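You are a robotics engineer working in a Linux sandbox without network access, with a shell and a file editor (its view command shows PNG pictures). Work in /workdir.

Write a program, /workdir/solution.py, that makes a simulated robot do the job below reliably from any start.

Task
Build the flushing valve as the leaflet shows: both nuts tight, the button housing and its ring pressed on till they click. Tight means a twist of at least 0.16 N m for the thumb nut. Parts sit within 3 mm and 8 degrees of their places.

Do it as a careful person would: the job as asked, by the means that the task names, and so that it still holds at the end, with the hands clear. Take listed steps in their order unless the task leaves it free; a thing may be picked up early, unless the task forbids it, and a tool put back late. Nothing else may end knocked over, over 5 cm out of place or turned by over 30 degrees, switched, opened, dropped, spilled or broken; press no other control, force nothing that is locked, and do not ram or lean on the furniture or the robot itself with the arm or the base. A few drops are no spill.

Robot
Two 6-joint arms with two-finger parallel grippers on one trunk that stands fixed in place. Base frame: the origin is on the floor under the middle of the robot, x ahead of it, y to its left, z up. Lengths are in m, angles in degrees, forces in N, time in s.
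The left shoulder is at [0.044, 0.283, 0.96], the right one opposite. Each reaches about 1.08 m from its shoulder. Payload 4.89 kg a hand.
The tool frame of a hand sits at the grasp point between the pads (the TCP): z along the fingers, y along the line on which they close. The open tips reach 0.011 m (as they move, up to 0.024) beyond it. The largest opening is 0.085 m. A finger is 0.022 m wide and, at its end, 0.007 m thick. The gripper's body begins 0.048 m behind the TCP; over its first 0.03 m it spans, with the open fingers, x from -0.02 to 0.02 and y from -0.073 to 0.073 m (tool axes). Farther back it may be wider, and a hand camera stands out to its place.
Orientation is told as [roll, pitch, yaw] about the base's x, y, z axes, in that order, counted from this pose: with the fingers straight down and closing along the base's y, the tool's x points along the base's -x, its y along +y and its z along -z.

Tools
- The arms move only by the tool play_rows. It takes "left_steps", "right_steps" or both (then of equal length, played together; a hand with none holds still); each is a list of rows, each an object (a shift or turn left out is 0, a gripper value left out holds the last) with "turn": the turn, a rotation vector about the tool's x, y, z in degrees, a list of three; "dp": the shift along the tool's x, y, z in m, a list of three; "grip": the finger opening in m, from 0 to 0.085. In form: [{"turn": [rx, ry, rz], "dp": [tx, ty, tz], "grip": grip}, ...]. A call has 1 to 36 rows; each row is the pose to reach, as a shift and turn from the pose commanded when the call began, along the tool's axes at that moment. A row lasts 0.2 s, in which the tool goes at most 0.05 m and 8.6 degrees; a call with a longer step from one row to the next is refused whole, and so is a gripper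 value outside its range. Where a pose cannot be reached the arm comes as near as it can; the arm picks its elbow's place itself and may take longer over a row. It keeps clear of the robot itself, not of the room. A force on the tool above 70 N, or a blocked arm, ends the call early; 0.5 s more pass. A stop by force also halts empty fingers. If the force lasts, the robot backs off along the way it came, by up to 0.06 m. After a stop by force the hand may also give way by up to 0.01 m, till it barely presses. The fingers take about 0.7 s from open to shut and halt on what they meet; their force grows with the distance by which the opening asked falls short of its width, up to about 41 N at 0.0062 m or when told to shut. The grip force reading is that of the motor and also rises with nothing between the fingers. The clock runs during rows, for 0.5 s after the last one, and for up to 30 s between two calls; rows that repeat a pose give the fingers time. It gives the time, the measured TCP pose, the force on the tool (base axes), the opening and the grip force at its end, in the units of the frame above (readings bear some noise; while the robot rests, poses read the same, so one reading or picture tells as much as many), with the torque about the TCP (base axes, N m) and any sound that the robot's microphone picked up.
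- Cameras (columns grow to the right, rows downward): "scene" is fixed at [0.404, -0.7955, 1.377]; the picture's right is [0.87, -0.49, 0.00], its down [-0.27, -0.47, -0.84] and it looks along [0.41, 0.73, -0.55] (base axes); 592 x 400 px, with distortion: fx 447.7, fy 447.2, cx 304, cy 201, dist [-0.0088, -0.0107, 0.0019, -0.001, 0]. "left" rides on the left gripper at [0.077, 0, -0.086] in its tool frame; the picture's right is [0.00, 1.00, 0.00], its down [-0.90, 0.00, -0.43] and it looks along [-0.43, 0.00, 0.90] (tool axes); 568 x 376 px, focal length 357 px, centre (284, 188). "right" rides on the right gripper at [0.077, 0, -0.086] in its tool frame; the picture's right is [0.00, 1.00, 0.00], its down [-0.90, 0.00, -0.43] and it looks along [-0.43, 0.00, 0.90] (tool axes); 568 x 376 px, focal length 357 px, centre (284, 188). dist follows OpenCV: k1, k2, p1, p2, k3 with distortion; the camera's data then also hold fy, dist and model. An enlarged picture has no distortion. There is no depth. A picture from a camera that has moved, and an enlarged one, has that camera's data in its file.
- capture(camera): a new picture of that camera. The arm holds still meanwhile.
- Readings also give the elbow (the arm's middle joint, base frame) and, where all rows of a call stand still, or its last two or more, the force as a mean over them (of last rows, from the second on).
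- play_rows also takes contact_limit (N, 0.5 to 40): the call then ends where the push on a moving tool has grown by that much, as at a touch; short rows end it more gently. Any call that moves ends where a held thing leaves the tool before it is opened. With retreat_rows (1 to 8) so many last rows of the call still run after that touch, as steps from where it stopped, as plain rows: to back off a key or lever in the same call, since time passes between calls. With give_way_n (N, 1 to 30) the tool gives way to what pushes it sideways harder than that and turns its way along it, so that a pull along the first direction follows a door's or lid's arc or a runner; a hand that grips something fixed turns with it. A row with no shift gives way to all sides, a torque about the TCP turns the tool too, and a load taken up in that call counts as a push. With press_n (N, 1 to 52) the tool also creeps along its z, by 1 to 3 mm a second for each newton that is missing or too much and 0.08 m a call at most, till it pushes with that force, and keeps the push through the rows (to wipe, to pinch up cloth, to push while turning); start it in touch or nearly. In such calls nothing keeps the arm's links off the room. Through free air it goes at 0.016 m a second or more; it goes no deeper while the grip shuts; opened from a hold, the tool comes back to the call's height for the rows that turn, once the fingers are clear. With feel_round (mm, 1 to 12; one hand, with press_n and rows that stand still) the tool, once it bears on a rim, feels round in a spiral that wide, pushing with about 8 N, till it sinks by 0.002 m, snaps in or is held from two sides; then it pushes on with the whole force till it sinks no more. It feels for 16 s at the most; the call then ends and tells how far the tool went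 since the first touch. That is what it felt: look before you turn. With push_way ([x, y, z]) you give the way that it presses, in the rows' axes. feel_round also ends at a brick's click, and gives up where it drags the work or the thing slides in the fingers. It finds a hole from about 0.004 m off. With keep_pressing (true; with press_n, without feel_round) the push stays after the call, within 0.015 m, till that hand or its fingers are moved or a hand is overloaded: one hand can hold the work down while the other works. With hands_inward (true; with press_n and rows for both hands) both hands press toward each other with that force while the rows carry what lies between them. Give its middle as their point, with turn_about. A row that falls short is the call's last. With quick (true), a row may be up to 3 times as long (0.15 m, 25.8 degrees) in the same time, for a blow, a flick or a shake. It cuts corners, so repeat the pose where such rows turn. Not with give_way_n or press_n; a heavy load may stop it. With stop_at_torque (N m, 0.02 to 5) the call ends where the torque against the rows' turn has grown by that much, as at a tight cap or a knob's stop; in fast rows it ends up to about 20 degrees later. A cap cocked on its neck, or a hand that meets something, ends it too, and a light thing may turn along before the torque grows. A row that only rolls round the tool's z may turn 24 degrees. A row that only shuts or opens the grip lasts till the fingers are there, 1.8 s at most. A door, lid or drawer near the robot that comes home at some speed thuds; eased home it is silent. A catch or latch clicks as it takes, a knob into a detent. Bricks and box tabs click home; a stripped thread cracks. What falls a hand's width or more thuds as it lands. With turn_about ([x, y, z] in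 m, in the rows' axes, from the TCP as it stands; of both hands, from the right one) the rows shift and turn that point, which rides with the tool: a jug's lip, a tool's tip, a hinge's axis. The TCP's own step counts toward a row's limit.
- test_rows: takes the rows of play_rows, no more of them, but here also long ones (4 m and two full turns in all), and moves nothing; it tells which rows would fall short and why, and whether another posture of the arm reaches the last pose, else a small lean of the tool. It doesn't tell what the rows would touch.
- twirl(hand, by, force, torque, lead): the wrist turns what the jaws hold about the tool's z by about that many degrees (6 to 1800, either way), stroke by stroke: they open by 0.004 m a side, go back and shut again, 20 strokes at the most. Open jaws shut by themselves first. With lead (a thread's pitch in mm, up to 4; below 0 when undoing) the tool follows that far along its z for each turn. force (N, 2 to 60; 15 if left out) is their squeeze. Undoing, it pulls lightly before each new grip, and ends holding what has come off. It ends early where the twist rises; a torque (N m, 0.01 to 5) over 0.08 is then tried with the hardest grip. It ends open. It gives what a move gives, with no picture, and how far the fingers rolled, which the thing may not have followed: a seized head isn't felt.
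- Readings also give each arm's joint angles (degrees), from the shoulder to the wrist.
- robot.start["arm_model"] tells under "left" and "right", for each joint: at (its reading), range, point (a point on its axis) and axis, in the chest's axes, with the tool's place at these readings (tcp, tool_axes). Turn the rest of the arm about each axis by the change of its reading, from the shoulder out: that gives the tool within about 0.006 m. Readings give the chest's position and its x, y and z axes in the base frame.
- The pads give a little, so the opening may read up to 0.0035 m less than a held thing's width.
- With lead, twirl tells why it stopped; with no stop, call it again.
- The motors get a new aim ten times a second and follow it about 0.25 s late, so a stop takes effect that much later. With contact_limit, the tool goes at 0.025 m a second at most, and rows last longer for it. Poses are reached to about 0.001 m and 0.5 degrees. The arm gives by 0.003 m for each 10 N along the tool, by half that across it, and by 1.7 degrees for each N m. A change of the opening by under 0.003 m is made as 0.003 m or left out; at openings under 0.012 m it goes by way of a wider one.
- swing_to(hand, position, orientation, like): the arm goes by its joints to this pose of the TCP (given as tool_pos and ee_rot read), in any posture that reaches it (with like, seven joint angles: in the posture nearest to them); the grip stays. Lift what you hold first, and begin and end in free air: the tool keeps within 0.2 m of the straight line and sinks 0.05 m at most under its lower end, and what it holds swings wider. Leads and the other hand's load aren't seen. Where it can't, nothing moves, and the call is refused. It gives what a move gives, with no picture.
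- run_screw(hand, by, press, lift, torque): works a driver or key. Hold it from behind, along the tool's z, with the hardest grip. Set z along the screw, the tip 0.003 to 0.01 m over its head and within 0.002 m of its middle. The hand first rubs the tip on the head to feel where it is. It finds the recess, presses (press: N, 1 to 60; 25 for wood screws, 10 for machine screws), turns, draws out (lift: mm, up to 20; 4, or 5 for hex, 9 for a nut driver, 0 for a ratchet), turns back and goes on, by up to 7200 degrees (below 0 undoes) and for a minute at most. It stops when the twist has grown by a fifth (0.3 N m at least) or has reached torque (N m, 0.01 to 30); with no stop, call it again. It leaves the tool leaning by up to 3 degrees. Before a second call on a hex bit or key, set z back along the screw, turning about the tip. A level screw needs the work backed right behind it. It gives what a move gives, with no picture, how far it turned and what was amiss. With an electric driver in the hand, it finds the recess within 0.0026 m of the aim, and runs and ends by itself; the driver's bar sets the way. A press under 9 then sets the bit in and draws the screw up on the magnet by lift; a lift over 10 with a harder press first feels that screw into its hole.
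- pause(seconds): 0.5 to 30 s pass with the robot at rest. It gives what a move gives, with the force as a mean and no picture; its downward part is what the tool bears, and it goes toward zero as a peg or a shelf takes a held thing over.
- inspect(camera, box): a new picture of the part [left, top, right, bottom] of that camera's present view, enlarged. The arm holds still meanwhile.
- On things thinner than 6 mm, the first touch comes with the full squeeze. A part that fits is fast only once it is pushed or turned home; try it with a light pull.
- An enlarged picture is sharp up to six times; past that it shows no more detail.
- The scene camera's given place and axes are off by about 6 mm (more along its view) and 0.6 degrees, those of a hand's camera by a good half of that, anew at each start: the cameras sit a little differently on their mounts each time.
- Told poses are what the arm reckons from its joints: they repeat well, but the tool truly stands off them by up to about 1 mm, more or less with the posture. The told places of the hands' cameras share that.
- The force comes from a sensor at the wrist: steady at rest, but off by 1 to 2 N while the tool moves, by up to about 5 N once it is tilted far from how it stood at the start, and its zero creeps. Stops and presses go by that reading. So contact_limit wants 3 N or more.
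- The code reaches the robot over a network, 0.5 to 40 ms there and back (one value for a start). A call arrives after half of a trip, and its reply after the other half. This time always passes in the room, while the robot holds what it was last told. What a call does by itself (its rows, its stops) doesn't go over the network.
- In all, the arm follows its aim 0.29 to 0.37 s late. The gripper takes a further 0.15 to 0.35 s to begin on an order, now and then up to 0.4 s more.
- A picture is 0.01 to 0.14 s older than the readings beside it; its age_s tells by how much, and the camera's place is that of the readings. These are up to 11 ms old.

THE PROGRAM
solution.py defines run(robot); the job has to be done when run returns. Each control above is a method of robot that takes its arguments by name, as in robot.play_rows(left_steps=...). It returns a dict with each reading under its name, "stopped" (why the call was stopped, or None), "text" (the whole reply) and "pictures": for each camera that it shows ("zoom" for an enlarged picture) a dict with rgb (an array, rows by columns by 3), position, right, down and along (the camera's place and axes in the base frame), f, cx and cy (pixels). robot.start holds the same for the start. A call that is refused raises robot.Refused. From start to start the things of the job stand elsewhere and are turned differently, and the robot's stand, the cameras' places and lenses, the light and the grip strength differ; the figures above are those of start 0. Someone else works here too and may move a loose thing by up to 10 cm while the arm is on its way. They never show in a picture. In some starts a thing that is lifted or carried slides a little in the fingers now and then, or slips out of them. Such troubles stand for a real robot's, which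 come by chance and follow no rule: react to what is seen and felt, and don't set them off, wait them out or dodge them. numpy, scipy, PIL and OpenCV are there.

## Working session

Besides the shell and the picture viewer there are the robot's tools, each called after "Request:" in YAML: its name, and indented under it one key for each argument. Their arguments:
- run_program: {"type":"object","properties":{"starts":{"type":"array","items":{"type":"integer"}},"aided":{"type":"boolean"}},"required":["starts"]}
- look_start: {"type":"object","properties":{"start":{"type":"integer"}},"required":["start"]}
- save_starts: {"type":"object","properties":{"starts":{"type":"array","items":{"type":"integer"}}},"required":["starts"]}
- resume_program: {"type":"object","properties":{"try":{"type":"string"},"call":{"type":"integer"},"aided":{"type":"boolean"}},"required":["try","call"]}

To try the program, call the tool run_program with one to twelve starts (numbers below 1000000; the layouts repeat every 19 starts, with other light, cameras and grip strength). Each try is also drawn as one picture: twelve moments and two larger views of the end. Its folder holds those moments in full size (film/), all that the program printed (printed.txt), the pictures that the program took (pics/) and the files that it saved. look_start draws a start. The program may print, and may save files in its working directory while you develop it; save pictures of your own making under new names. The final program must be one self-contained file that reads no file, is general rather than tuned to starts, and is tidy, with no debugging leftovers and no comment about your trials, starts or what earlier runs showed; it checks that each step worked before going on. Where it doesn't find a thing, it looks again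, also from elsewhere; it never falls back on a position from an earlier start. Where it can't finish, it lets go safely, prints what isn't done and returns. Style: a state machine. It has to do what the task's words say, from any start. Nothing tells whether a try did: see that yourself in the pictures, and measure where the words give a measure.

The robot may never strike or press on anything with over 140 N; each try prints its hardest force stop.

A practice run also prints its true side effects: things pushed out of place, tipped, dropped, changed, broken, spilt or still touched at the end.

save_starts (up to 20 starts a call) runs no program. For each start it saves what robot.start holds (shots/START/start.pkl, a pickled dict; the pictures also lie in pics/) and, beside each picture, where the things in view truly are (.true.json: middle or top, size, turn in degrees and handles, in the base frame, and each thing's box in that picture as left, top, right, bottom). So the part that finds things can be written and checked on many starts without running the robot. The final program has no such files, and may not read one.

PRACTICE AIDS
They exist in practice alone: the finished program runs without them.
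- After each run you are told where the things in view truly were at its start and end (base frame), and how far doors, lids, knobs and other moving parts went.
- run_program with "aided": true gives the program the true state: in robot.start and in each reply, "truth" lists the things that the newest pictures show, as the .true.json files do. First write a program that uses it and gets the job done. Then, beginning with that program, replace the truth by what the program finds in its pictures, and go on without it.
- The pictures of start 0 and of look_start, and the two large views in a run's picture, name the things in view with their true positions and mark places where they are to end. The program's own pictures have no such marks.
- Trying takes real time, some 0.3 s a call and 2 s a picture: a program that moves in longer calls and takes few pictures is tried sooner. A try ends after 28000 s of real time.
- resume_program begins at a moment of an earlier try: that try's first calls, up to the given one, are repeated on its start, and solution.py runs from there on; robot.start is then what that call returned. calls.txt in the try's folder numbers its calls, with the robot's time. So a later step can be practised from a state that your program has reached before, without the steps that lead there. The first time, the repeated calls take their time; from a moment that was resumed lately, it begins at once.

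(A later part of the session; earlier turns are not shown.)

View /tmp/a.png

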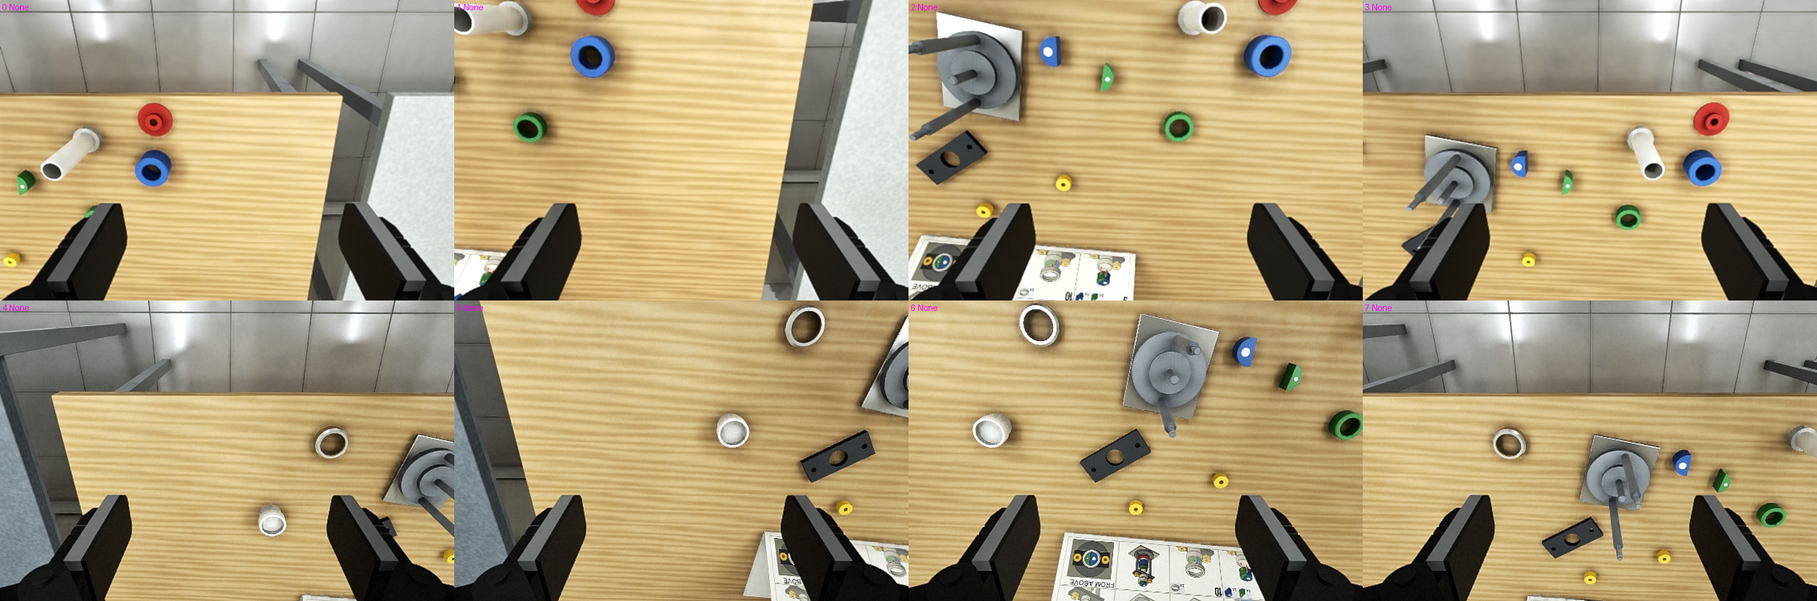

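```bash
cd /workdir && wc -l src/*.py dev/*.py && cat src/a_base.py src/b_shapes.py
```

```text
   83 src/a_base.py
  171 src/b_shapes.py
  159 src/c_fit.py
   81 src/d_hand.py
  166 src/e_arm.py
   13 dev/core0.py
   24 dev/e1.py
   30 dev/e2.py
   16 dev/e3.py
   32 dev/e4.py
   13 dev/e5.py
   76 dev/lib0.py
   15 dev/m1.py
   41 dev/m2.py
   14 dev/m3.py
   33 dev/m4.py
   41 dev/meas.py
   16 dev/mont.py
   16 dev/t1.py
   10 dev/viz.py
 1050 total
"""Builds the flushing valve of the leaflet with two arms.

A state machine surveys the table, calibrates the hand cameras, draws the base
within reach and then fits the parts one by one. Every part is found and
measured by matching a model of its edges to the hand cameras' pictures: on
the table, in the fingers, and again in its place on the valve.
"""
from dataclasses import dataclass, field
from itertools import product

import cv2
import numpy as np
from scipy import ndimage
from scipy.optimize import least_squares
from scipy.spatial.transform import Rotation

MM = 1e-3
TABLE_Z = 0.74
EX, EY, EZ = np.eye(3)


# ---------------------------------------------------------------- poses (4 x 4 matrices)

def pose(position=(0, 0, 0), axes=None):
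    matrix = np.eye(4)
    matrix[:3, 3] = position
    if axes is not None:
        matrix[:3, :3] = axes
    return matrix


def turn(axis, degrees):
    return Rotation.from_rotvec(np.asarray(axis, float) * degrees, degrees=True).as_matrix()


def turn_vector(axes):
    return Rotation.from_matrix(axes).as_rotvec(degrees=True)


def inverse(matrix):
    return pose(-matrix[:3, :3].T @ matrix[:3, 3], matrix[:3, :3].T)


def apply(matrix, points):
    return points @ matrix[:3, :3].T + matrix[:3, 3]


def shifted(matrix, offset):
    return pose(matrix[:3, 3] + offset, matrix[:3, :3])


def turned_about(matrix, point, axes):
    return pose(point + axes @ (matrix[:3, 3] - point), axes @ matrix[:3, :3])


def norm(vectors):
    return np.linalg.norm(vectors, axis=-1)


def unit(vectors):
    return vectors / np.maximum(norm(vectors), 1e-12)[..., None]


def heading(vector):
    return np.degrees(np.arctan2(vector[1], vector[0]))


def direction(degrees):
    return turn(EZ, degrees)[:, 0]


def angle_between(a, b):
    return np.degrees(np.arctan2(norm(np.cross(a, b)), a @ b))


def wrapped(degrees, period=360):
    return (degrees + period / 2) % period - period / 2


def swing(a, b):
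    """The smallest turn that takes direction a to direction b."""
    return turn(unit(np.cross(a, b)), angle_between(a, b))


# ---------------------------------------------------------------- models of the parts

@dataclass
class Solid:
    """An upright tube cut by planes (normal . point <= offset); lengths in m."""
    at: np.ndarray
    inner: float
    outer: float
    low: float
    high: float
    planes: list
    outline: np.ndarray

    def hides(self, points, eye, slack=0.2 * MM):
        """Which of the points the solid hides from the eye."""
        rays = eye - points
        first, last = np.zeros(len(points)), np.ones(len(points))
        for normal, offset in [(EZ, self.high), (-EZ, -self.low)] + self.planes:
            rate = rays @ normal
            rate = np.where(np.abs(rate) < 1e-9, 1e-9, rate)
            crossing = (offset - slack - points @ normal) / rate
            first = np.where(rate < 0, np.maximum(first, crossing), first)
            last = np.where(rate > 0, np.minimum(last, crossing), last)
        start, run = points[:, :2] - self.at, rays[:, :2]
        closest = -(start * run).sum(1) / np.maximum((run * run).sum(1), 1e-12)

        def radius(share):
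            return norm(start + run * share[:, None])

        return ((first < last) & (radius(np.clip(closest, first, last)) < self.outer - slack)
                & (np.maximum(radius(first), radius(last)) > self.inner + slack))


class Shape:
    """Sharp edges and solids of a part. Built in mm, z up, the origin under its middle."""
    SPACING = 1.5

    def __init__(self):
        self.points, self.tangents = np.zeros((0, 3)), np.zeros((0, 3))
        self.walls, self.solids = [], []

    def _add(self, points, tangents):
        self.points = np.vstack([self.points, points * MM])
        self.tangents = np.vstack([self.tangents, tangents])
        return self

    def circles(self, *rims, at=(0, 0), arc=(0, 360)):
        for radius, z in rims:
            count = max(16, int(np.radians(arc[1] - arc[0]) * radius / self.SPACING))
            a = np.radians(np.interp(np.arange(count) + 0.5, (0, count), arc))
            self._add(np.stack([at[0] + radius * np.cos(a), at[1] + radius * np.sin(a), z + 0 * a], 1),
                      np.stack([-np.sin(a), np.cos(a), 0 * a], 1))
        return self

    def lines(self, *corners):
        for a, b in zip(np.array(corners, float), np.array(corners[1:], float)):
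            count = max(2, int(norm(b - a) / self.SPACING))
            share = (np.arange(count)[:, None] + 0.5) / count
            self._add(a + (b - a) * share, np.tile(unit(b - a), (count, 1)))
        return self

    def tube(self, inner, outer, low, high, at=(0, 0), planes=(), round_wall=True):
        at, planes = np.array(at) * MM, [(normal, offset * MM) for normal, offset in planes]
        a = np.linspace(0, 2 * np.pi, 24, endpoint=False)
        outline = np.stack([at[0] + outer * MM * np.cos(a), at[1] + outer * MM * np.sin(a), 0 * a], 1)
        for normal, offset in planes:
            outline -= np.maximum(outline @ normal - offset, 0)[:, None] * normal
        outline = np.vstack([outline + EZ * low * MM, outline + EZ * high * MM])
        solid = Solid(at, inner * MM if inner else -1.0, outer * MM, low * MM, high * MM, planes, outline)
        self.solids.append(solid)
        if round_wall and high - low > 3:
            self.walls.append(solid)
        return self

    def box(self, xs, ys, zs, hole=0):
        planes = [(-EX, -xs[0]), (EX, xs[1]), (-EY, -ys[0]), (EY, ys[1])]
        return self.tube(hole, 2 * np.hypot(max(np.abs(xs)), max(np.abs(ys))), *zs, planes=planes, round_wall=False)

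    def slab(self, half_x, half_y, height, hole=0):
        corners = [(half_x, half_y), (-half_x, half_y), (-half_x, -half_y), (half_x, -half_y)]
        for z in (0, height):
            self.lines(*[(x, y, z) for x, y in corners + corners[:1]])
        for x, y in corners:
            self.lines((x, y, 0), (x, y, height))
        return self.box((-half_x, half_x), (-half_y, half_y), (0, height), hole)

    @property
    def outline(self):
        return np.vstack([solid.outline for solid in self.solids])

    def edges_from(self, eye):
        """Points and tangents of the sharp edges, and of the round walls' flanks as the eye sees them."""
        points, tangents = [self.points], [self.tangents]
        for wall in self.walls:
            to_eye = eye[:2] - wall.at
            if norm(to_eye) < 1.3 * wall.outer:
                continue
            z = np.arange(wall.low + MM, wall.high - 0.5 * MM, self.SPACING * MM)
            for side in (1, -1):
                angle = heading(to_eye) + side * np.degrees(np.arccos(wall.outer / norm(to_eye)))
                foot = np.append(wall.at, 0) + wall.outer * direction(angle)
                if all(foot @ normal <= offset for normal, offset in wall.planes):
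                    points.append(foot + z[:, None] * EZ)
                    tangents.append(np.tile(EZ, (len(z), 1)))
        return np.vstack(points), np.vstack(tangents)


POST_X = 45 * MM
PIN_TOP, POST_TOP, STUD_TOP = 81 * MM, 133.5 * MM, 157.5 * MM


def base_shape():
    pin, post, stud = PIN_TOP / MM, POST_TOP / MM, STUD_TOP / MM
    shape = Shape().slab(68, 58, 5)
    shape.circles((55, 5), (55, 17), (30, 17), (30, 27), (6, pin - 2), (4, pin))
    shape.tube(0, 55, 5, 17).tube(0, 30, 17, 27).tube(0, 6, 27, pin - 2).tube(0, 4, pin - 2.5, pin)
    for at in ((POST_X / MM, 0), (-POST_X / MM, 0)):
        shape.circles((7, post), (4, stud - 2), (3, stud), at=at)
        shape.tube(0, 7, 17, post, at).tube(0, 4, post, stud - 2, at).tube(0, 3, stud - 2.5, stud, at)
    return shape


def float_shape(radius, height):
    shape = Shape().circles((15.6, height - 1.2), (16.8, height), (radius - 1.5, height), (radius, height - 1.5),
                            (15.6, 1.2), (16.8, 0), (radius - 1.5, 0), (radius, 1.5))
    return shape.tube(15.6, radius, 1.5, height - 1.5).tube(16.8, radius - 1.5, 0, height, round_wall=False)


def button_shape(flat, side, dot_x, dot_radius):
    """A piece of a 40 mm cylinder on the given side (+1 or -1) of its flat face at x = flat."""
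    half_arc, half_chord = np.degrees(np.arccos(side * flat / 20)), np.sqrt(20 ** 2 - flat ** 2)
    middle = 0 if side > 0 else 180
    shape = Shape().circles((20, 0), (20, 24), arc=(middle - half_arc, middle + half_arc))
    shape.circles((dot_radius, 24), at=(dot_x, 0))
    shape.lines(*[(flat, y * half_chord, z) for y, z in ((1, 0), (1, 24), (-1, 24), (-1, 0), (1, 0))])
    return shape.tube(0, 20, 0, 24, planes=[(-side * EX, -side * flat)])


SHAPES = {
    "base": base_shape(),
    "seal": Shape().circles((28, 0), (28, 4), (13, 4), (13, 14), (6.5, 14), (8, 0))
                   .tube(6.5, 28, 0, 4).tube(6.5, 13, 4, 14),
    "pipe": Shape().circles((21, 0), (21, 12), (15, 111.5), (12, 113), (8, 0))
                   .tube(6.5, 21, 0, 12).tube(12, 15, 12, 111.5).tube(12, 13.5, 111, 113),
    "large float": float_shape(27, 34),
    "small float": float_shape(23, 20),
    "bridge": Shape().slab(58, 24, 10, hole=15.8).circles((15.8, 0), (15.8, 10))
                     .circles((4.7, 10), at=(45, 0)).circles((4.7, 10), at=(-45, 0)),
    "nut": Shape().circles((8, 0), (12.25, 5), (12.25, 17), (4.2, 17), (4.2, 0))
                  .tube(4.2, 8, 0, 5).tube(4.2, 12.25, 5, 17),
    "housing": Shape().circles((20.5, 0), (16.3, 0), (24.5, 21), (24.5, 35), (23.5, 36), (21.5, 36), (20.5, 35), (20.5, 26))
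                      .tube(15.1, 20.5, 0, 19).tube(0, 24.5, 21, 26).tube(20.5, 24.5, 26, 35).tube(21.5, 23.5, 34.5, 36),
    "small button": button_shape(4.4, 1, 12, 3),
    "large button": button_shape(3.6, -1, -9, 6),
    "ring": Shape().circles((28, 0), (24.8, 0), (28, 12), (24.8, 15), (20.8, 15), (20.8, 11))
                   .tube(24.8, 28, 0, 12).tube(20.8, 24.8, 11, 15, round_wall=False),
}


@dataclass(eq=False)
class Body:
    """A shape at a pose."""
    shape: Shape
    pose: np.ndarray

    def hides(self, points, eye):
        to_own = inverse(self.pose)
        points, eye = apply(to_own, points), apply(to_own, eye)
        return np.any([solid.hides(points, eye) for solid in self.shape.solids], axis=0)
```

```bash
cd /workdir && cat src/c_fit.py src/d_hand.py
```

```text
# ---------------------------------------------------------------- matching models to pictures

class Shot:
    """A picture, the pose of its camera (axes: right, down, along) and the bodies that may hide things in it."""

    def __init__(self, picture, camera, blockers=()):
        self.rgb, self.f = picture["rgb"], picture["f"]
        self.centre = np.array([picture["cx"], picture["cy"]]) - 0.5
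        self.size = np.array(self.rgb.shape[1::-1])
        self.camera, self.eye, self.blockers = camera, camera[:3, 3], list(blockers)
        self.tone = cv2.GaussianBlur(np.sqrt(self.rgb.astype(np.float32) * 255), (0, 0), 1.0)
        self._slopes = {}

    def project(self, points):
        own = (points - self.eye) @ self.camera[:3, :3]
        return self.f * own[..., :2] / np.maximum(own[..., 2:], 1e-3) + self.centre

    def on_plane(self, pixels, height):
        """Where the rays through the pixels meet the level plane at this height."""
        flat = (np.asarray(pixels, float) - self.centre) / self.f
        rays = np.concatenate([flat, np.ones_like(flat[..., :1])], -1) @ self.camera[:3, :3].T
        return self.eye + rays * (height - self.eye[2]) / np.minimum(rays[..., 2:], -1e-3)

    def scale(self, points):
        """Pixels per metre at the points."""
        return self.f / np.maximum((points - self.eye) @ self.camera[:3, 2], 1e-3)

    def shows(self, pixels, border=0):
        return np.all((pixels >= border) & (pixels <= self.size - 1 - border), axis=-1)

    def visible_edges(self, body, others=()):
        """The body's unhidden edge points, with their pixels and their normals in the picture."""
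        points, tangents = body.shape.edges_from(apply(inverse(body.pose), self.eye))
        points, tangents = apply(body.pose, points), tangents @ body.pose[:3, :3].T
        keep = self.shows(self.project(points), 4)
        for blocker in [body, *others, *self.blockers]:
            if keep.any():
                keep[keep] = ~blocker.hides(points[keep], self.eye)
        points, tangents = points[keep], tangents[keep]
        pixels = self.project(points)
        along = self.project(points + tangents * MM) - pixels
        keep = norm(along) > 0.25 * MM * self.scale(points)
        return points[keep], pixels[keep], unit(along[keep])[:, ::-1] * [1, -1]

    def edges_near(self, pixels, normals, reach):
        """Offset along each normal to the best edge within reach (pixels), and its strength."""
        steps = np.arange(-np.ceil(reach) - 1, np.ceil(reach) + 1.01, 0.5)
        profile = 0
        for aside in (-1.5, 0, 1.5):
            spots = (pixels + aside * normals[:, ::-1] * [1, -1])[:, None] + normals[:, None] * steps[:, None]
            spots = spots.astype(np.float32)
            profile = profile + cv2.remap(self.tone, spots[..., 0], spots[..., 1], cv2.INTER_LINEAR,
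                                          borderMode=cv2.BORDER_REPLICATE) / 3
        slope, steps = norm(profile[:, 2:] - profile[:, :-2]), steps[1:-1]
        left, middle, right = slope[:, :-2], slope[:, 1:-1], slope[:, 2:]
        worth = np.sqrt(middle) * np.exp(-(steps[1:-1] / reach) ** 2) * ((middle >= left) & (middle > right))
        best = np.arange(len(pixels)), worth.argmax(1)
        left, middle, right = left[best], middle[best], right[best]
        between = np.clip(0.5 * (left - right) / np.minimum(left - 2 * middle + right, -1e-6), -0.5, 0.5)
        return steps[1:-1][best[1]] + 0.5 * between, middle * (worth[best] > 0)

    def slopes(self, shrink):
        """How clearly an edge of each of 12 directions runs through each pixel of the shrunk picture."""
        if shrink not in self._slopes:
            small = cv2.resize(self.tone, None, fx=1 / shrink, fy=1 / shrink, interpolation=cv2.INTER_AREA)
            dx, dy = cv2.Sobel(small, cv2.CV_32F, 1, 0) / 8, cv2.Sobel(small, cv2.CV_32F, 0, 1) / 8
            across = np.array([norm(dx * np.cos(a) + dy * np.sin(a)) for a in np.arange(12) * np.pi / 12])
            clear = np.maximum(across - 1.5 * np.roll(across, 6, axis=0), 0)
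            self._slopes[shrink] = (clear / (clear + 6)).astype(np.float32)
        return self._slopes[shrink]


@dataclass
class Match:
    """A fitted pose, the share of the model's visible edges that the pictures confirm, and their number."""
    pose: np.ndarray
    support: float
    count: int


EDGE_STRENGTH = 2.0


def refine(shots, body, spread, others=(), frame=np.eye(3), reaches=(1.2, 0.7, 0.4, 0.3)):
    """Fits the body's edges to those of the pictures.

    spread: how far it may shift (mm) along and turn (degrees) about the axes of the frame."""
    stiffness = 1 / np.concatenate([np.array(spread[:3]) * MM, np.radians(spread[3:])]) ** 2
    current, moved = body.pose, np.zeros(6)
    support, count = 0.0, 0
    for reach in reaches:
        pivot = apply(current, body.shape.outline.mean(0))
        slopes, misses, weights, confirmed = [], [], [], []
        for shot in shots:
            points, pixels, normals = shot.visible_edges(Body(body.shape, current), others)
            if not len(points):
                continue
            scale = shot.scale(points)
            offsets, strengths = shot.edges_near(pixels, normals, max(2.0, reach * MM * np.median(scale)))
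            depthward = -((pixels - shot.centre) * normals).sum(1) / shot.f
            sideways = np.column_stack([normals, depthward]) @ shot.camera[:3, :3].T
            slopes.append(np.hstack([sideways @ frame, np.cross(points - pivot, sideways) @ frame]))
            misses.append(offsets / scale)
            weights.append(np.clip(strengths / EDGE_STRENGTH - 0.7, 0, 1))
            confirmed.append((strengths > EDGE_STRENGTH) & (np.abs(offsets) < np.maximum(1.0, 0.3 * MM * scale)))
        if not slopes:
            return Match(body.pose, 0.0, 0)
        slopes, misses, weights, confirmed = map(np.concatenate, (slopes, misses, weights, confirmed))
        step, noise = np.zeros(6), 0.4 * reach * MM
        for _ in range(6):
            trust = weights / (1 + ((misses - slopes @ step) / noise) ** 2) / (0.6 * MM) ** 2
            step = np.linalg.solve(slopes.T * trust @ slopes + np.diag(stiffness),
                                   slopes.T @ (trust * misses) - stiffness * moved)
        moved += step
        current = shifted(turned_about(current, pivot, Rotation.from_rotvec(frame @ step[3:]).as_matrix()),
                          frame @ step[:3])
        support, count = confirmed.mean(), len(confirmed)
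    return Match(current, support, count)


def slide_search(shot, body, window, others=(), normal=EZ):
    """Slides the body's edges over the picture, up to window (m) each way.

    Gives the best few (score, pose), each shifted within the plane with this normal."""
    points, pixels, normals = shot.visible_edges(body, others)
    if len(points) < 20:
        return []
    middle = points.mean(0)
    shrink = max(1, int(round(shot.scale(middle) * MM / 2.2)))
    slopes = shot.slopes(shrink)
    half = int(np.ceil(window * shot.scale(middle) / shrink))
    pick = np.linspace(0, len(points) - 1, min(len(points), 260)).astype(int)
    cells = np.rint((pixels[pick] + 0.5) / shrink - 0.5).astype(int)
    bins = np.rint(np.arctan2(normals[pick, 1], normals[pick, 0]) / np.pi * 12).astype(int) % 12
    scores = np.zeros((2 * half + 1, 2 * half + 1), np.float32)
    height, width = slopes.shape[1:]
    for (u, v), way in zip(cells - half, bins):
        left, top = max(u, 0), max(v, 0)
        patch = slopes[way, top:min(v + 2 * half + 1, height), left:min(u + 2 * half + 1, width)]
        scores[top - v:top - v + patch.shape[0], left - u:left - u + patch.shape[1]] += patch
    peaks = np.argwhere(scores == ndimage.maximum_filter(scores, 5))
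    found = []
    for v, u in sorted(peaks, key=lambda peak: -scores[tuple(peak)])[:2]:
        flat = (shot.project(middle) + (np.array([u, v]) - half) * shrink - shot.centre) / shot.f
        ray = shot.camera[:3, :3] @ np.append(flat, 1)
        spot = shot.eye + ray * ((middle - shot.eye) @ normal) / (ray @ normal)
        found.append((scores[v, u] / len(pick), shifted(body.pose, spot - middle)))
    return found


def match(shots, shape, guesses, window, spread, others=(), frame=np.eye(3), normal=EZ, tries=3):
    """The best fit of the shape near any of the guessed poses."""
    starts = [found for guess in guesses
              for found in slide_search(shots[0], Body(shape, guess), window, others, normal)]
    starts.sort(key=lambda found: -found[0])
    fits = [refine(shots, Body(shape, start), spread, others, frame) for _, start in starts[:tries]]
    return max(fits, key=lambda fit: fit.support, default=Match(guesses[0], 0.0, 0))


# ---------------------------------------------------------------- the hand and the room it needs

DOWN = np.diag([-1.0, 1.0, -1.0])
OPEN = 0.085
CAMERA_MOUNT = pose((0.077, 0, -0.086), turn(EY, -25.5) @ turn(EZ, 90))


def finger_tip(gap):
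    """How far the finger tips reach beyond the TCP; they swing forward as they close."""
    return np.sqrt(0.0575 ** 2 - (gap / 2 - 0.0054) ** 2) - 0.0329


def tool_axes(yaw, lean=(0, 0, 0)):
    """The fingers down, turned by yaw, and then leant by the given turn (degrees, about a level axis)."""
    return turn(lean, 1) @ turn(EZ, yaw) @ DOWN


def yaw_and_lean(axes):
    lean = swing(-EZ, axes[:, 2])
    return heading(lean.T @ axes @ -EX), turn_vector(lean)


def finger_boxes(gap):
    """Both fingers as boxes in the tool's frame: (low, high) for x, y and z."""
    half, tip = gap / 2, finger_tip(gap)
    boxes = np.array([[(-0.011, 0.011), (half, half + 0.0075), (tip - 0.038, tip)],
                      [(-0.0075, 0.0075), (half + 0.007, half + 0.0145), (tip - 0.040, tip - 0.002)],
                      [(-0.018, 0.018), (half - 0.002, half + 0.031), (tip - 0.075, tip - 0.038)]])
    mirrored = boxes.copy()
    mirrored[:, 1] = -boxes[:, 1, ::-1]
    return np.vstack([boxes, mirrored])


PALM_BOXES = np.array([[(-0.020, 0.020), (-0.068, 0.068), (-0.112, -0.048)],
                       [(-0.038, 0.038), (-0.038, 0.038), (-0.200, -0.112)],
                       [(0.060, 0.100), (-0.020, 0.020), (-0.125, -0.080)],
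                       [(0.038, 0.075), (-0.010, 0.010), (-0.145, -0.110)],
                       [(-0.058, -0.030), (-0.018, 0.018), (-0.140, -0.098)]])


def finger_shape(gap):
    shape = Shape()
    for box in finger_boxes(gap):
        shape.box(*(box + [-0.0007, 0.0007]) / MM)
    return shape


def box_corners(boxes):
    return np.array([corner for box in boxes for corner in product(*box)])


def box_distance(points, boxes):
    """The least distance from the points to the boxes; below zero inside."""
    if not len(points):
        return np.inf
    outside = np.abs(points[:, None] - boxes.mean(2)) - (boxes[:, :, 1] - boxes[:, :, 0]) / 2
    return (norm(np.maximum(outside, 0)) + np.minimum(outside.max(2), 0)).min()


def segment_distance(points, a, b):
    share = np.clip((points - a) @ (b - a) / ((b - a) @ (b - a)), 0, 1)
    return norm(points - a - share[:, None] * (b - a)).min(initial=np.inf)


def surface_points(shape, spacing=0.005):
    """Points all over the outside of a shape."""
    points = []
    for solid in shape.solids:
        rim = solid.outline[:len(solid.outline) // 2]
        rim = np.vstack([np.linspace(a, b, 1 + int(norm(b - a) / spacing), endpoint=False)
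                         for a, b in zip(rim, np.roll(rim, -1, 0))])
        middle, height = rim.mean(0), solid.high - solid.low
        points += [rim + z * EZ for z in np.linspace(0, height, 2 + int(height / spacing))]
        points += [middle + (rim - middle) * share + height * EZ for share in (0.33, 0.67)]
    points = np.vstack(points)
    return points[np.unique(np.rint(points / (0.7 * spacing)), axis=0, return_index=True)[1]]


SURFACES = {kind: surface_points(shape) for kind, shape in SHAPES.items()}
```

```bash
cd /workdir && cat src/e_arm.py dev/e5.py dev/viz.py dev/build.sh dev/mont.py
```

```text
# ---------------------------------------------------------------- the arms

class Setback(Exception):
    """A step did not work; the state machine looks again and tries anew."""


class Link:
    """The robot and its newest readings."""

    def __init__(self, robot):
        self.robot, self.readings = robot, dict(robot.start)

    def call(self, control, **arguments):
        try:
            reply = getattr(self.robot, control)(**arguments)
        except self.robot.Refused as refusal:
            raise Setback(f"{control} was refused: {refusal}") from refusal
        self.readings.update(reply)
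        return reply


@dataclass
class Posture:
    """What an arm has to do to reach a tool pose."""
    stretch: float
    heading: float
    roll: float
    bones: list


class Arm:
    UPPER_ARM, FOREARM, WRIST_OFFSET, WRIST, HAND = 0.425, 0.392, 0.134, 0.100, 0.242
    MAX_STRETCH, MAX_ROLL = 0.808, 168
    ROW_SHIFT, ROW_TURN, MAX_ROWS = 0.045, 8.0, 36

    def __init__(self, link, side):
        self.link, self.side = link, side
        self.sign = 1 if side == "left" else -1
        self.shoulder = np.add(link.readings["chest position"], link.readings["arm_model"][side]["point"][0])
        self.mount = CAMERA_MOUNT
        self.table_z = TABLE_Z
        self.calibrated = False
        self.rest = pose(self.shoulder + [0.38, 0.08 * self.sign, 0.12], DOWN)

    def _read(self, name):
        return np.array(self.link.readings[f"{self.side}_{name}"], float)

    @property
    def tool(self):
        return pose(self._read("tool_pos"), Rotation.from_euler("xyz", self._read("ee_rot"), degrees=True).as_matrix() @ DOWN)

    @property
    def gap(self):
        return float(self._read("finger_gap"))

    @property
    def force(self):
        return self._read("contact_force")

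    def distance_to(self, point):
        return norm((point - self.shoulder)[:2])

    def posture(self, tool):
        wrist = tool[:3, 3] - self.HAND * tool[:3, 2]
        offset = np.degrees(np.arcsin(min(1, self.WRIST_OFFSET / self.distance_to(wrist))))
        arm_heading = heading(wrist - self.shoulder) + self.sign * offset
        ahead, inward = direction(arm_heading), direction(arm_heading - 90 * self.sign)
        link = unit(np.cross(tool[:3, 2], np.cross(EZ, ahead)))
        knuckle = wrist - self.WRIST * link
        forearm_end = knuckle - self.WRIST_OFFSET * inward
        stretch = norm(forearm_end - self.shoulder)
        along = (forearm_end - self.shoulder) / stretch
        out = min(self.UPPER_ARM, (stretch ** 2 + self.UPPER_ARM ** 2 - self.FOREARM ** 2) / (2 * stretch))
        elbow = self.shoulder + along * out + np.cross(along, np.cross(EZ, ahead)) * np.sqrt(self.UPPER_ARM ** 2 - out ** 2)
        roll = np.degrees(np.arctan2(np.cross(link, tool[:3, 0]) @ tool[:3, 2], -link @ tool[:3, 0]))
        bones = [(tool[:3, 3] - 0.19 * tool[:3, 2], wrist), (wrist, knuckle), (knuckle, forearm_end), (forearm_end, elbow)]
        return Posture(stretch, arm_heading, roll, bones)

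    def reaches(self, tool, spare=0.0):
        posture = self.posture(tool)
        return (0.25 < posture.stretch < self.MAX_STRETCH - spare and abs(posture.roll) < self.MAX_ROLL
                and abs(tool[:3, 2] @ direction(posture.heading + 90)) < 0.88)

    def drawn_in(self, tool):
        """The pose, drawn toward the shoulder as far as it takes to reach it."""
        inward = -direction(heading(tool[:3, 3] - self.shoulder))
        while self.posture(tool).stretch > self.MAX_STRETCH - 0.004 and self.distance_to(tool[:3, 3]) > 0.4:
            tool = shifted(tool, 0.005 * inward)
        return tool

    def clearance(self, tool, gap, obstacles, load=None):
        """The least distance from the hand, its load (a box in the tool's frame) and the forearm to the obstacles."""
        boxes = np.vstack([finger_boxes(gap), PALM_BOXES] + ([] if load is None else [load[None]]))
        near = obstacles[norm(obstacles[:, :2] - tool[:2, 3]) < 0.25]
        near = near[near[:, 2] > apply(tool, box_corners(boxes))[:, 2].min() - 0.05]
        bones = self.posture(tool).bones
        tall = obstacles[obstacles[:, 2] > np.min(bones, axis=(0, 1))[2] - 0.11]
        return min(0.05, box_distance(apply(inverse(tool), near), boxes),
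                   apply(tool, box_corners(PALM_BOXES))[:, 2].min() - self.table_z,
                   np.min(bones, axis=(0, 1))[2] - 0.06 - self.table_z,
                   *(segment_distance(tall, a, b) - 0.06 for a, b in bones))

    def line(self, start, end, shift=ROW_SHIFT, twist=ROW_TURN):
        """Poses along the straight way from start to end; the wrist rolls the way round that it can."""
        (yaw, lean), (end_yaw, end_lean) = yaw_and_lean(start[:3, :3]), yaw_and_lean(end[:3, :3])
        before, after = self.posture(start), self.posture(end)
        about = after.heading - before.heading + after.roll - before.roll
        spin = about + wrapped(end_yaw - yaw - about)
        way = end[:3, 3] - start[:3, 3]
        count = int(max(norm(way) / shift, (abs(spin) + norm(end_lean - lean)) / twist)) + 1
        return [pose(start[:3, 3] + way * share, tool_axes(yaw + spin * share, lean + (end_lean - lean) * share))
                for share in np.arange(1, count + 1) / count]

    def play(self, rows, **options):
        return self.link.call("play_rows", **{f"{self.side}_steps": rows}, **options)

    def move(self, goal, shift=ROW_SHIFT, gap=None, **options):
        """Goes straight to the goal; tells whether it got there without being stopped."""
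        steps = self.line(self.tool, goal, shift)
        for first in range(0, len(steps), 20):
            back = inverse(self.tool)
            rows = [{"dp": (back @ step)[:3, 3].tolist(), "turn": turn_vector((back @ step)[:3, :3]).tolist()}
                    for step in steps[first:first + 20]]
            if gap is not None:
                rows = [dict(row, grip=float(gap)) for row in rows]
            if self.play(rows, **options)["stopped"]:
                return False
        return True

    def pause(self, seconds=0.5):
        self.link.call("pause", seconds=seconds)

    def settle_at(self, goal, tolerance=0.25 * MM):
        """Goes to a goal close by and takes out what the arm falls short."""
        for _ in range(3):
            arrived = self.move(goal, shift=0.02)
            if not arrived or norm((self.tool - goal)[:3, 3]) < tolerance:
                break
        return arrived

    def grip(self, gap):
        self.play([{"grip": float(np.clip(gap, 0, OPEN))}])

    def _shot(self, picture, held):
        tool = self.tool
        blockers = [Body(finger_shape(self.gap), tool)] + list(held)
        return Shot(picture, tool @ self.mount, blockers)

    def capture(self):
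        return self._shot(self.link.call("capture", camera=self.side)["pictures"][self.side], ())

    def zoom(self, points, border, held=()):
        """An enlarged picture of the part of the view that shows the points and a border (m) round them."""
        wide = self.link.robot.start["pictures"][self.side]
        size = np.array(wide["rgb"].shape[1::-1])
        own = apply(inverse(self.tool @ self.mount), points)
        depth = np.maximum(own[:, 2:], 0.02)
        pixels = wide["f"] * own[:, :2] / depth + [wide["cx"], wide["cy"]]
        low = np.clip((pixels - wide["f"] * border / depth).min(0), 0, size)
        high = np.clip((pixels + wide["f"] * border / depth).max(0), 0, size)
        half = size / 2 * np.clip(((high - low) / size).max(), 0.17, 1)
        middle = np.clip((low + high) / 2, half, size - half)
        box = [int(round(edge)) for edge in (*(middle - half), *(middle + half))]
        return self._shot(self.link.call("inspect", camera=self.side, box=box)["pictures"]["zoom"], held)

import pickle
def run(robot):
    link=Link(robot); arms=[Arm(link,s) for s in('left','right')]
    out=[]
    for a in arms: a.move(a.rest)
    for a in arms:
        for x,y in ((0.62,0.45),(0.80,0.45),(0.80,0.14),(0.62,0.14)):
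            T=pose((x,y*a.sign,1.10),DOWN); a.move(T); a.pause()
            s=a.capture(); p=a.posture(a.tool)
            out.append(dict(rgb=s.rgb,f=s.f,cx=s.centre[0]+.5,cy=s.centre[1]+.5,tool=a.tool,gap=a.gap,side=a.side))
        print(a.side,p.stretch,p.heading,p.roll,p.bones[-1][1],link.readings[a.side+'_joint angles'],link.readings[a.side+'_elbow'])
        a.move(a.rest)
    pickle.dump(out,open('survey.pkl','wb'))
def overlay(shot, bodies, others=(), text=''):
    im=np.ascontiguousarray(shot.rgb.copy())
    for b in bodies:
        pts,pix,nor=shot.visible_edges(b,[o for o in list(others)+list(bodies) if o is not b])
        if not len(pts): continue
        sc=shot.scale(pts); off,st=shot.edges_near(pix,nor,max(2.0,0.3*MM*np.median(sc)))
        ok=(st>EDGE_STRENGTH)&(np.abs(off)<np.maximum(1,0.3*MM*sc))
        for p,o in zip(pix,ok): cv2.circle(im,tuple(int(x) for x in np.rint(p*8)),8,(0,255,255) if o else (255,0,255),-1,cv2.LINE_AA,3)
    if text: cv2.putText(im,text,(4,im.shape[0]-6),cv2.FONT_HERSHEY_SIMPLEX,0.5,(0,0,0),3); cv2.putText(im,text,(4,im.shape[0]-6),cv2.FONT_HERSHEY_SIMPLEX,0.5,(255,255,255),1)
    return im
#!/bin/bash
# usage: dev/build.sh [extra files...]  -> solution.py
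cd /workdir; cat src/*.py "$@" > solution.py; python3 -c "compile(open('solution.py').read(),'s','exec')"
import sys,pickle
from PIL import Image, ImageDraw
def mont(ims,cols,out,tags=None,scale=1):
    w=max(i.shape[1] for i in ims); h=max(i.shape[0] for i in ims)
    rows=(len(ims)+cols-1)//cols
    W=Image.new('RGB',(w*cols,h*rows)); D=ImageDraw.Draw(W)
    for k,i in enumerate(ims):
        W.paste(Image.fromarray(i),((k%cols)*w,(k//cols)*h))
        if tags: D.text(((k%cols)*w+3,(k//cols)*h+3),str(tags[k]),fill=(255,0,255))
    if scale!=1: W=W.resize((int(W.width*scale),int(W.height*scale)),Image.LANCZOS)
    W.save(out)
if __name__=='__main__':
    S=pickle.load(open(sys.argv[1],'rb'))
    idx=eval(sys.argv[2]) if len(sys.argv)>2 else range(len(S))
    idx=[i for i in idx if i<len(S)]
    mont([S[i]['rgb'] for i in idx],int(sys.argv[3]) if len(sys.argv)>3 else 3,sys.argv[4] if len(sys.argv)>4 else '/tmp/m.png',[f"{i} {S[i].get('tag')}" for i in idx],float(sys.argv[5]) if len(sys.argv)>5 else 1)
```

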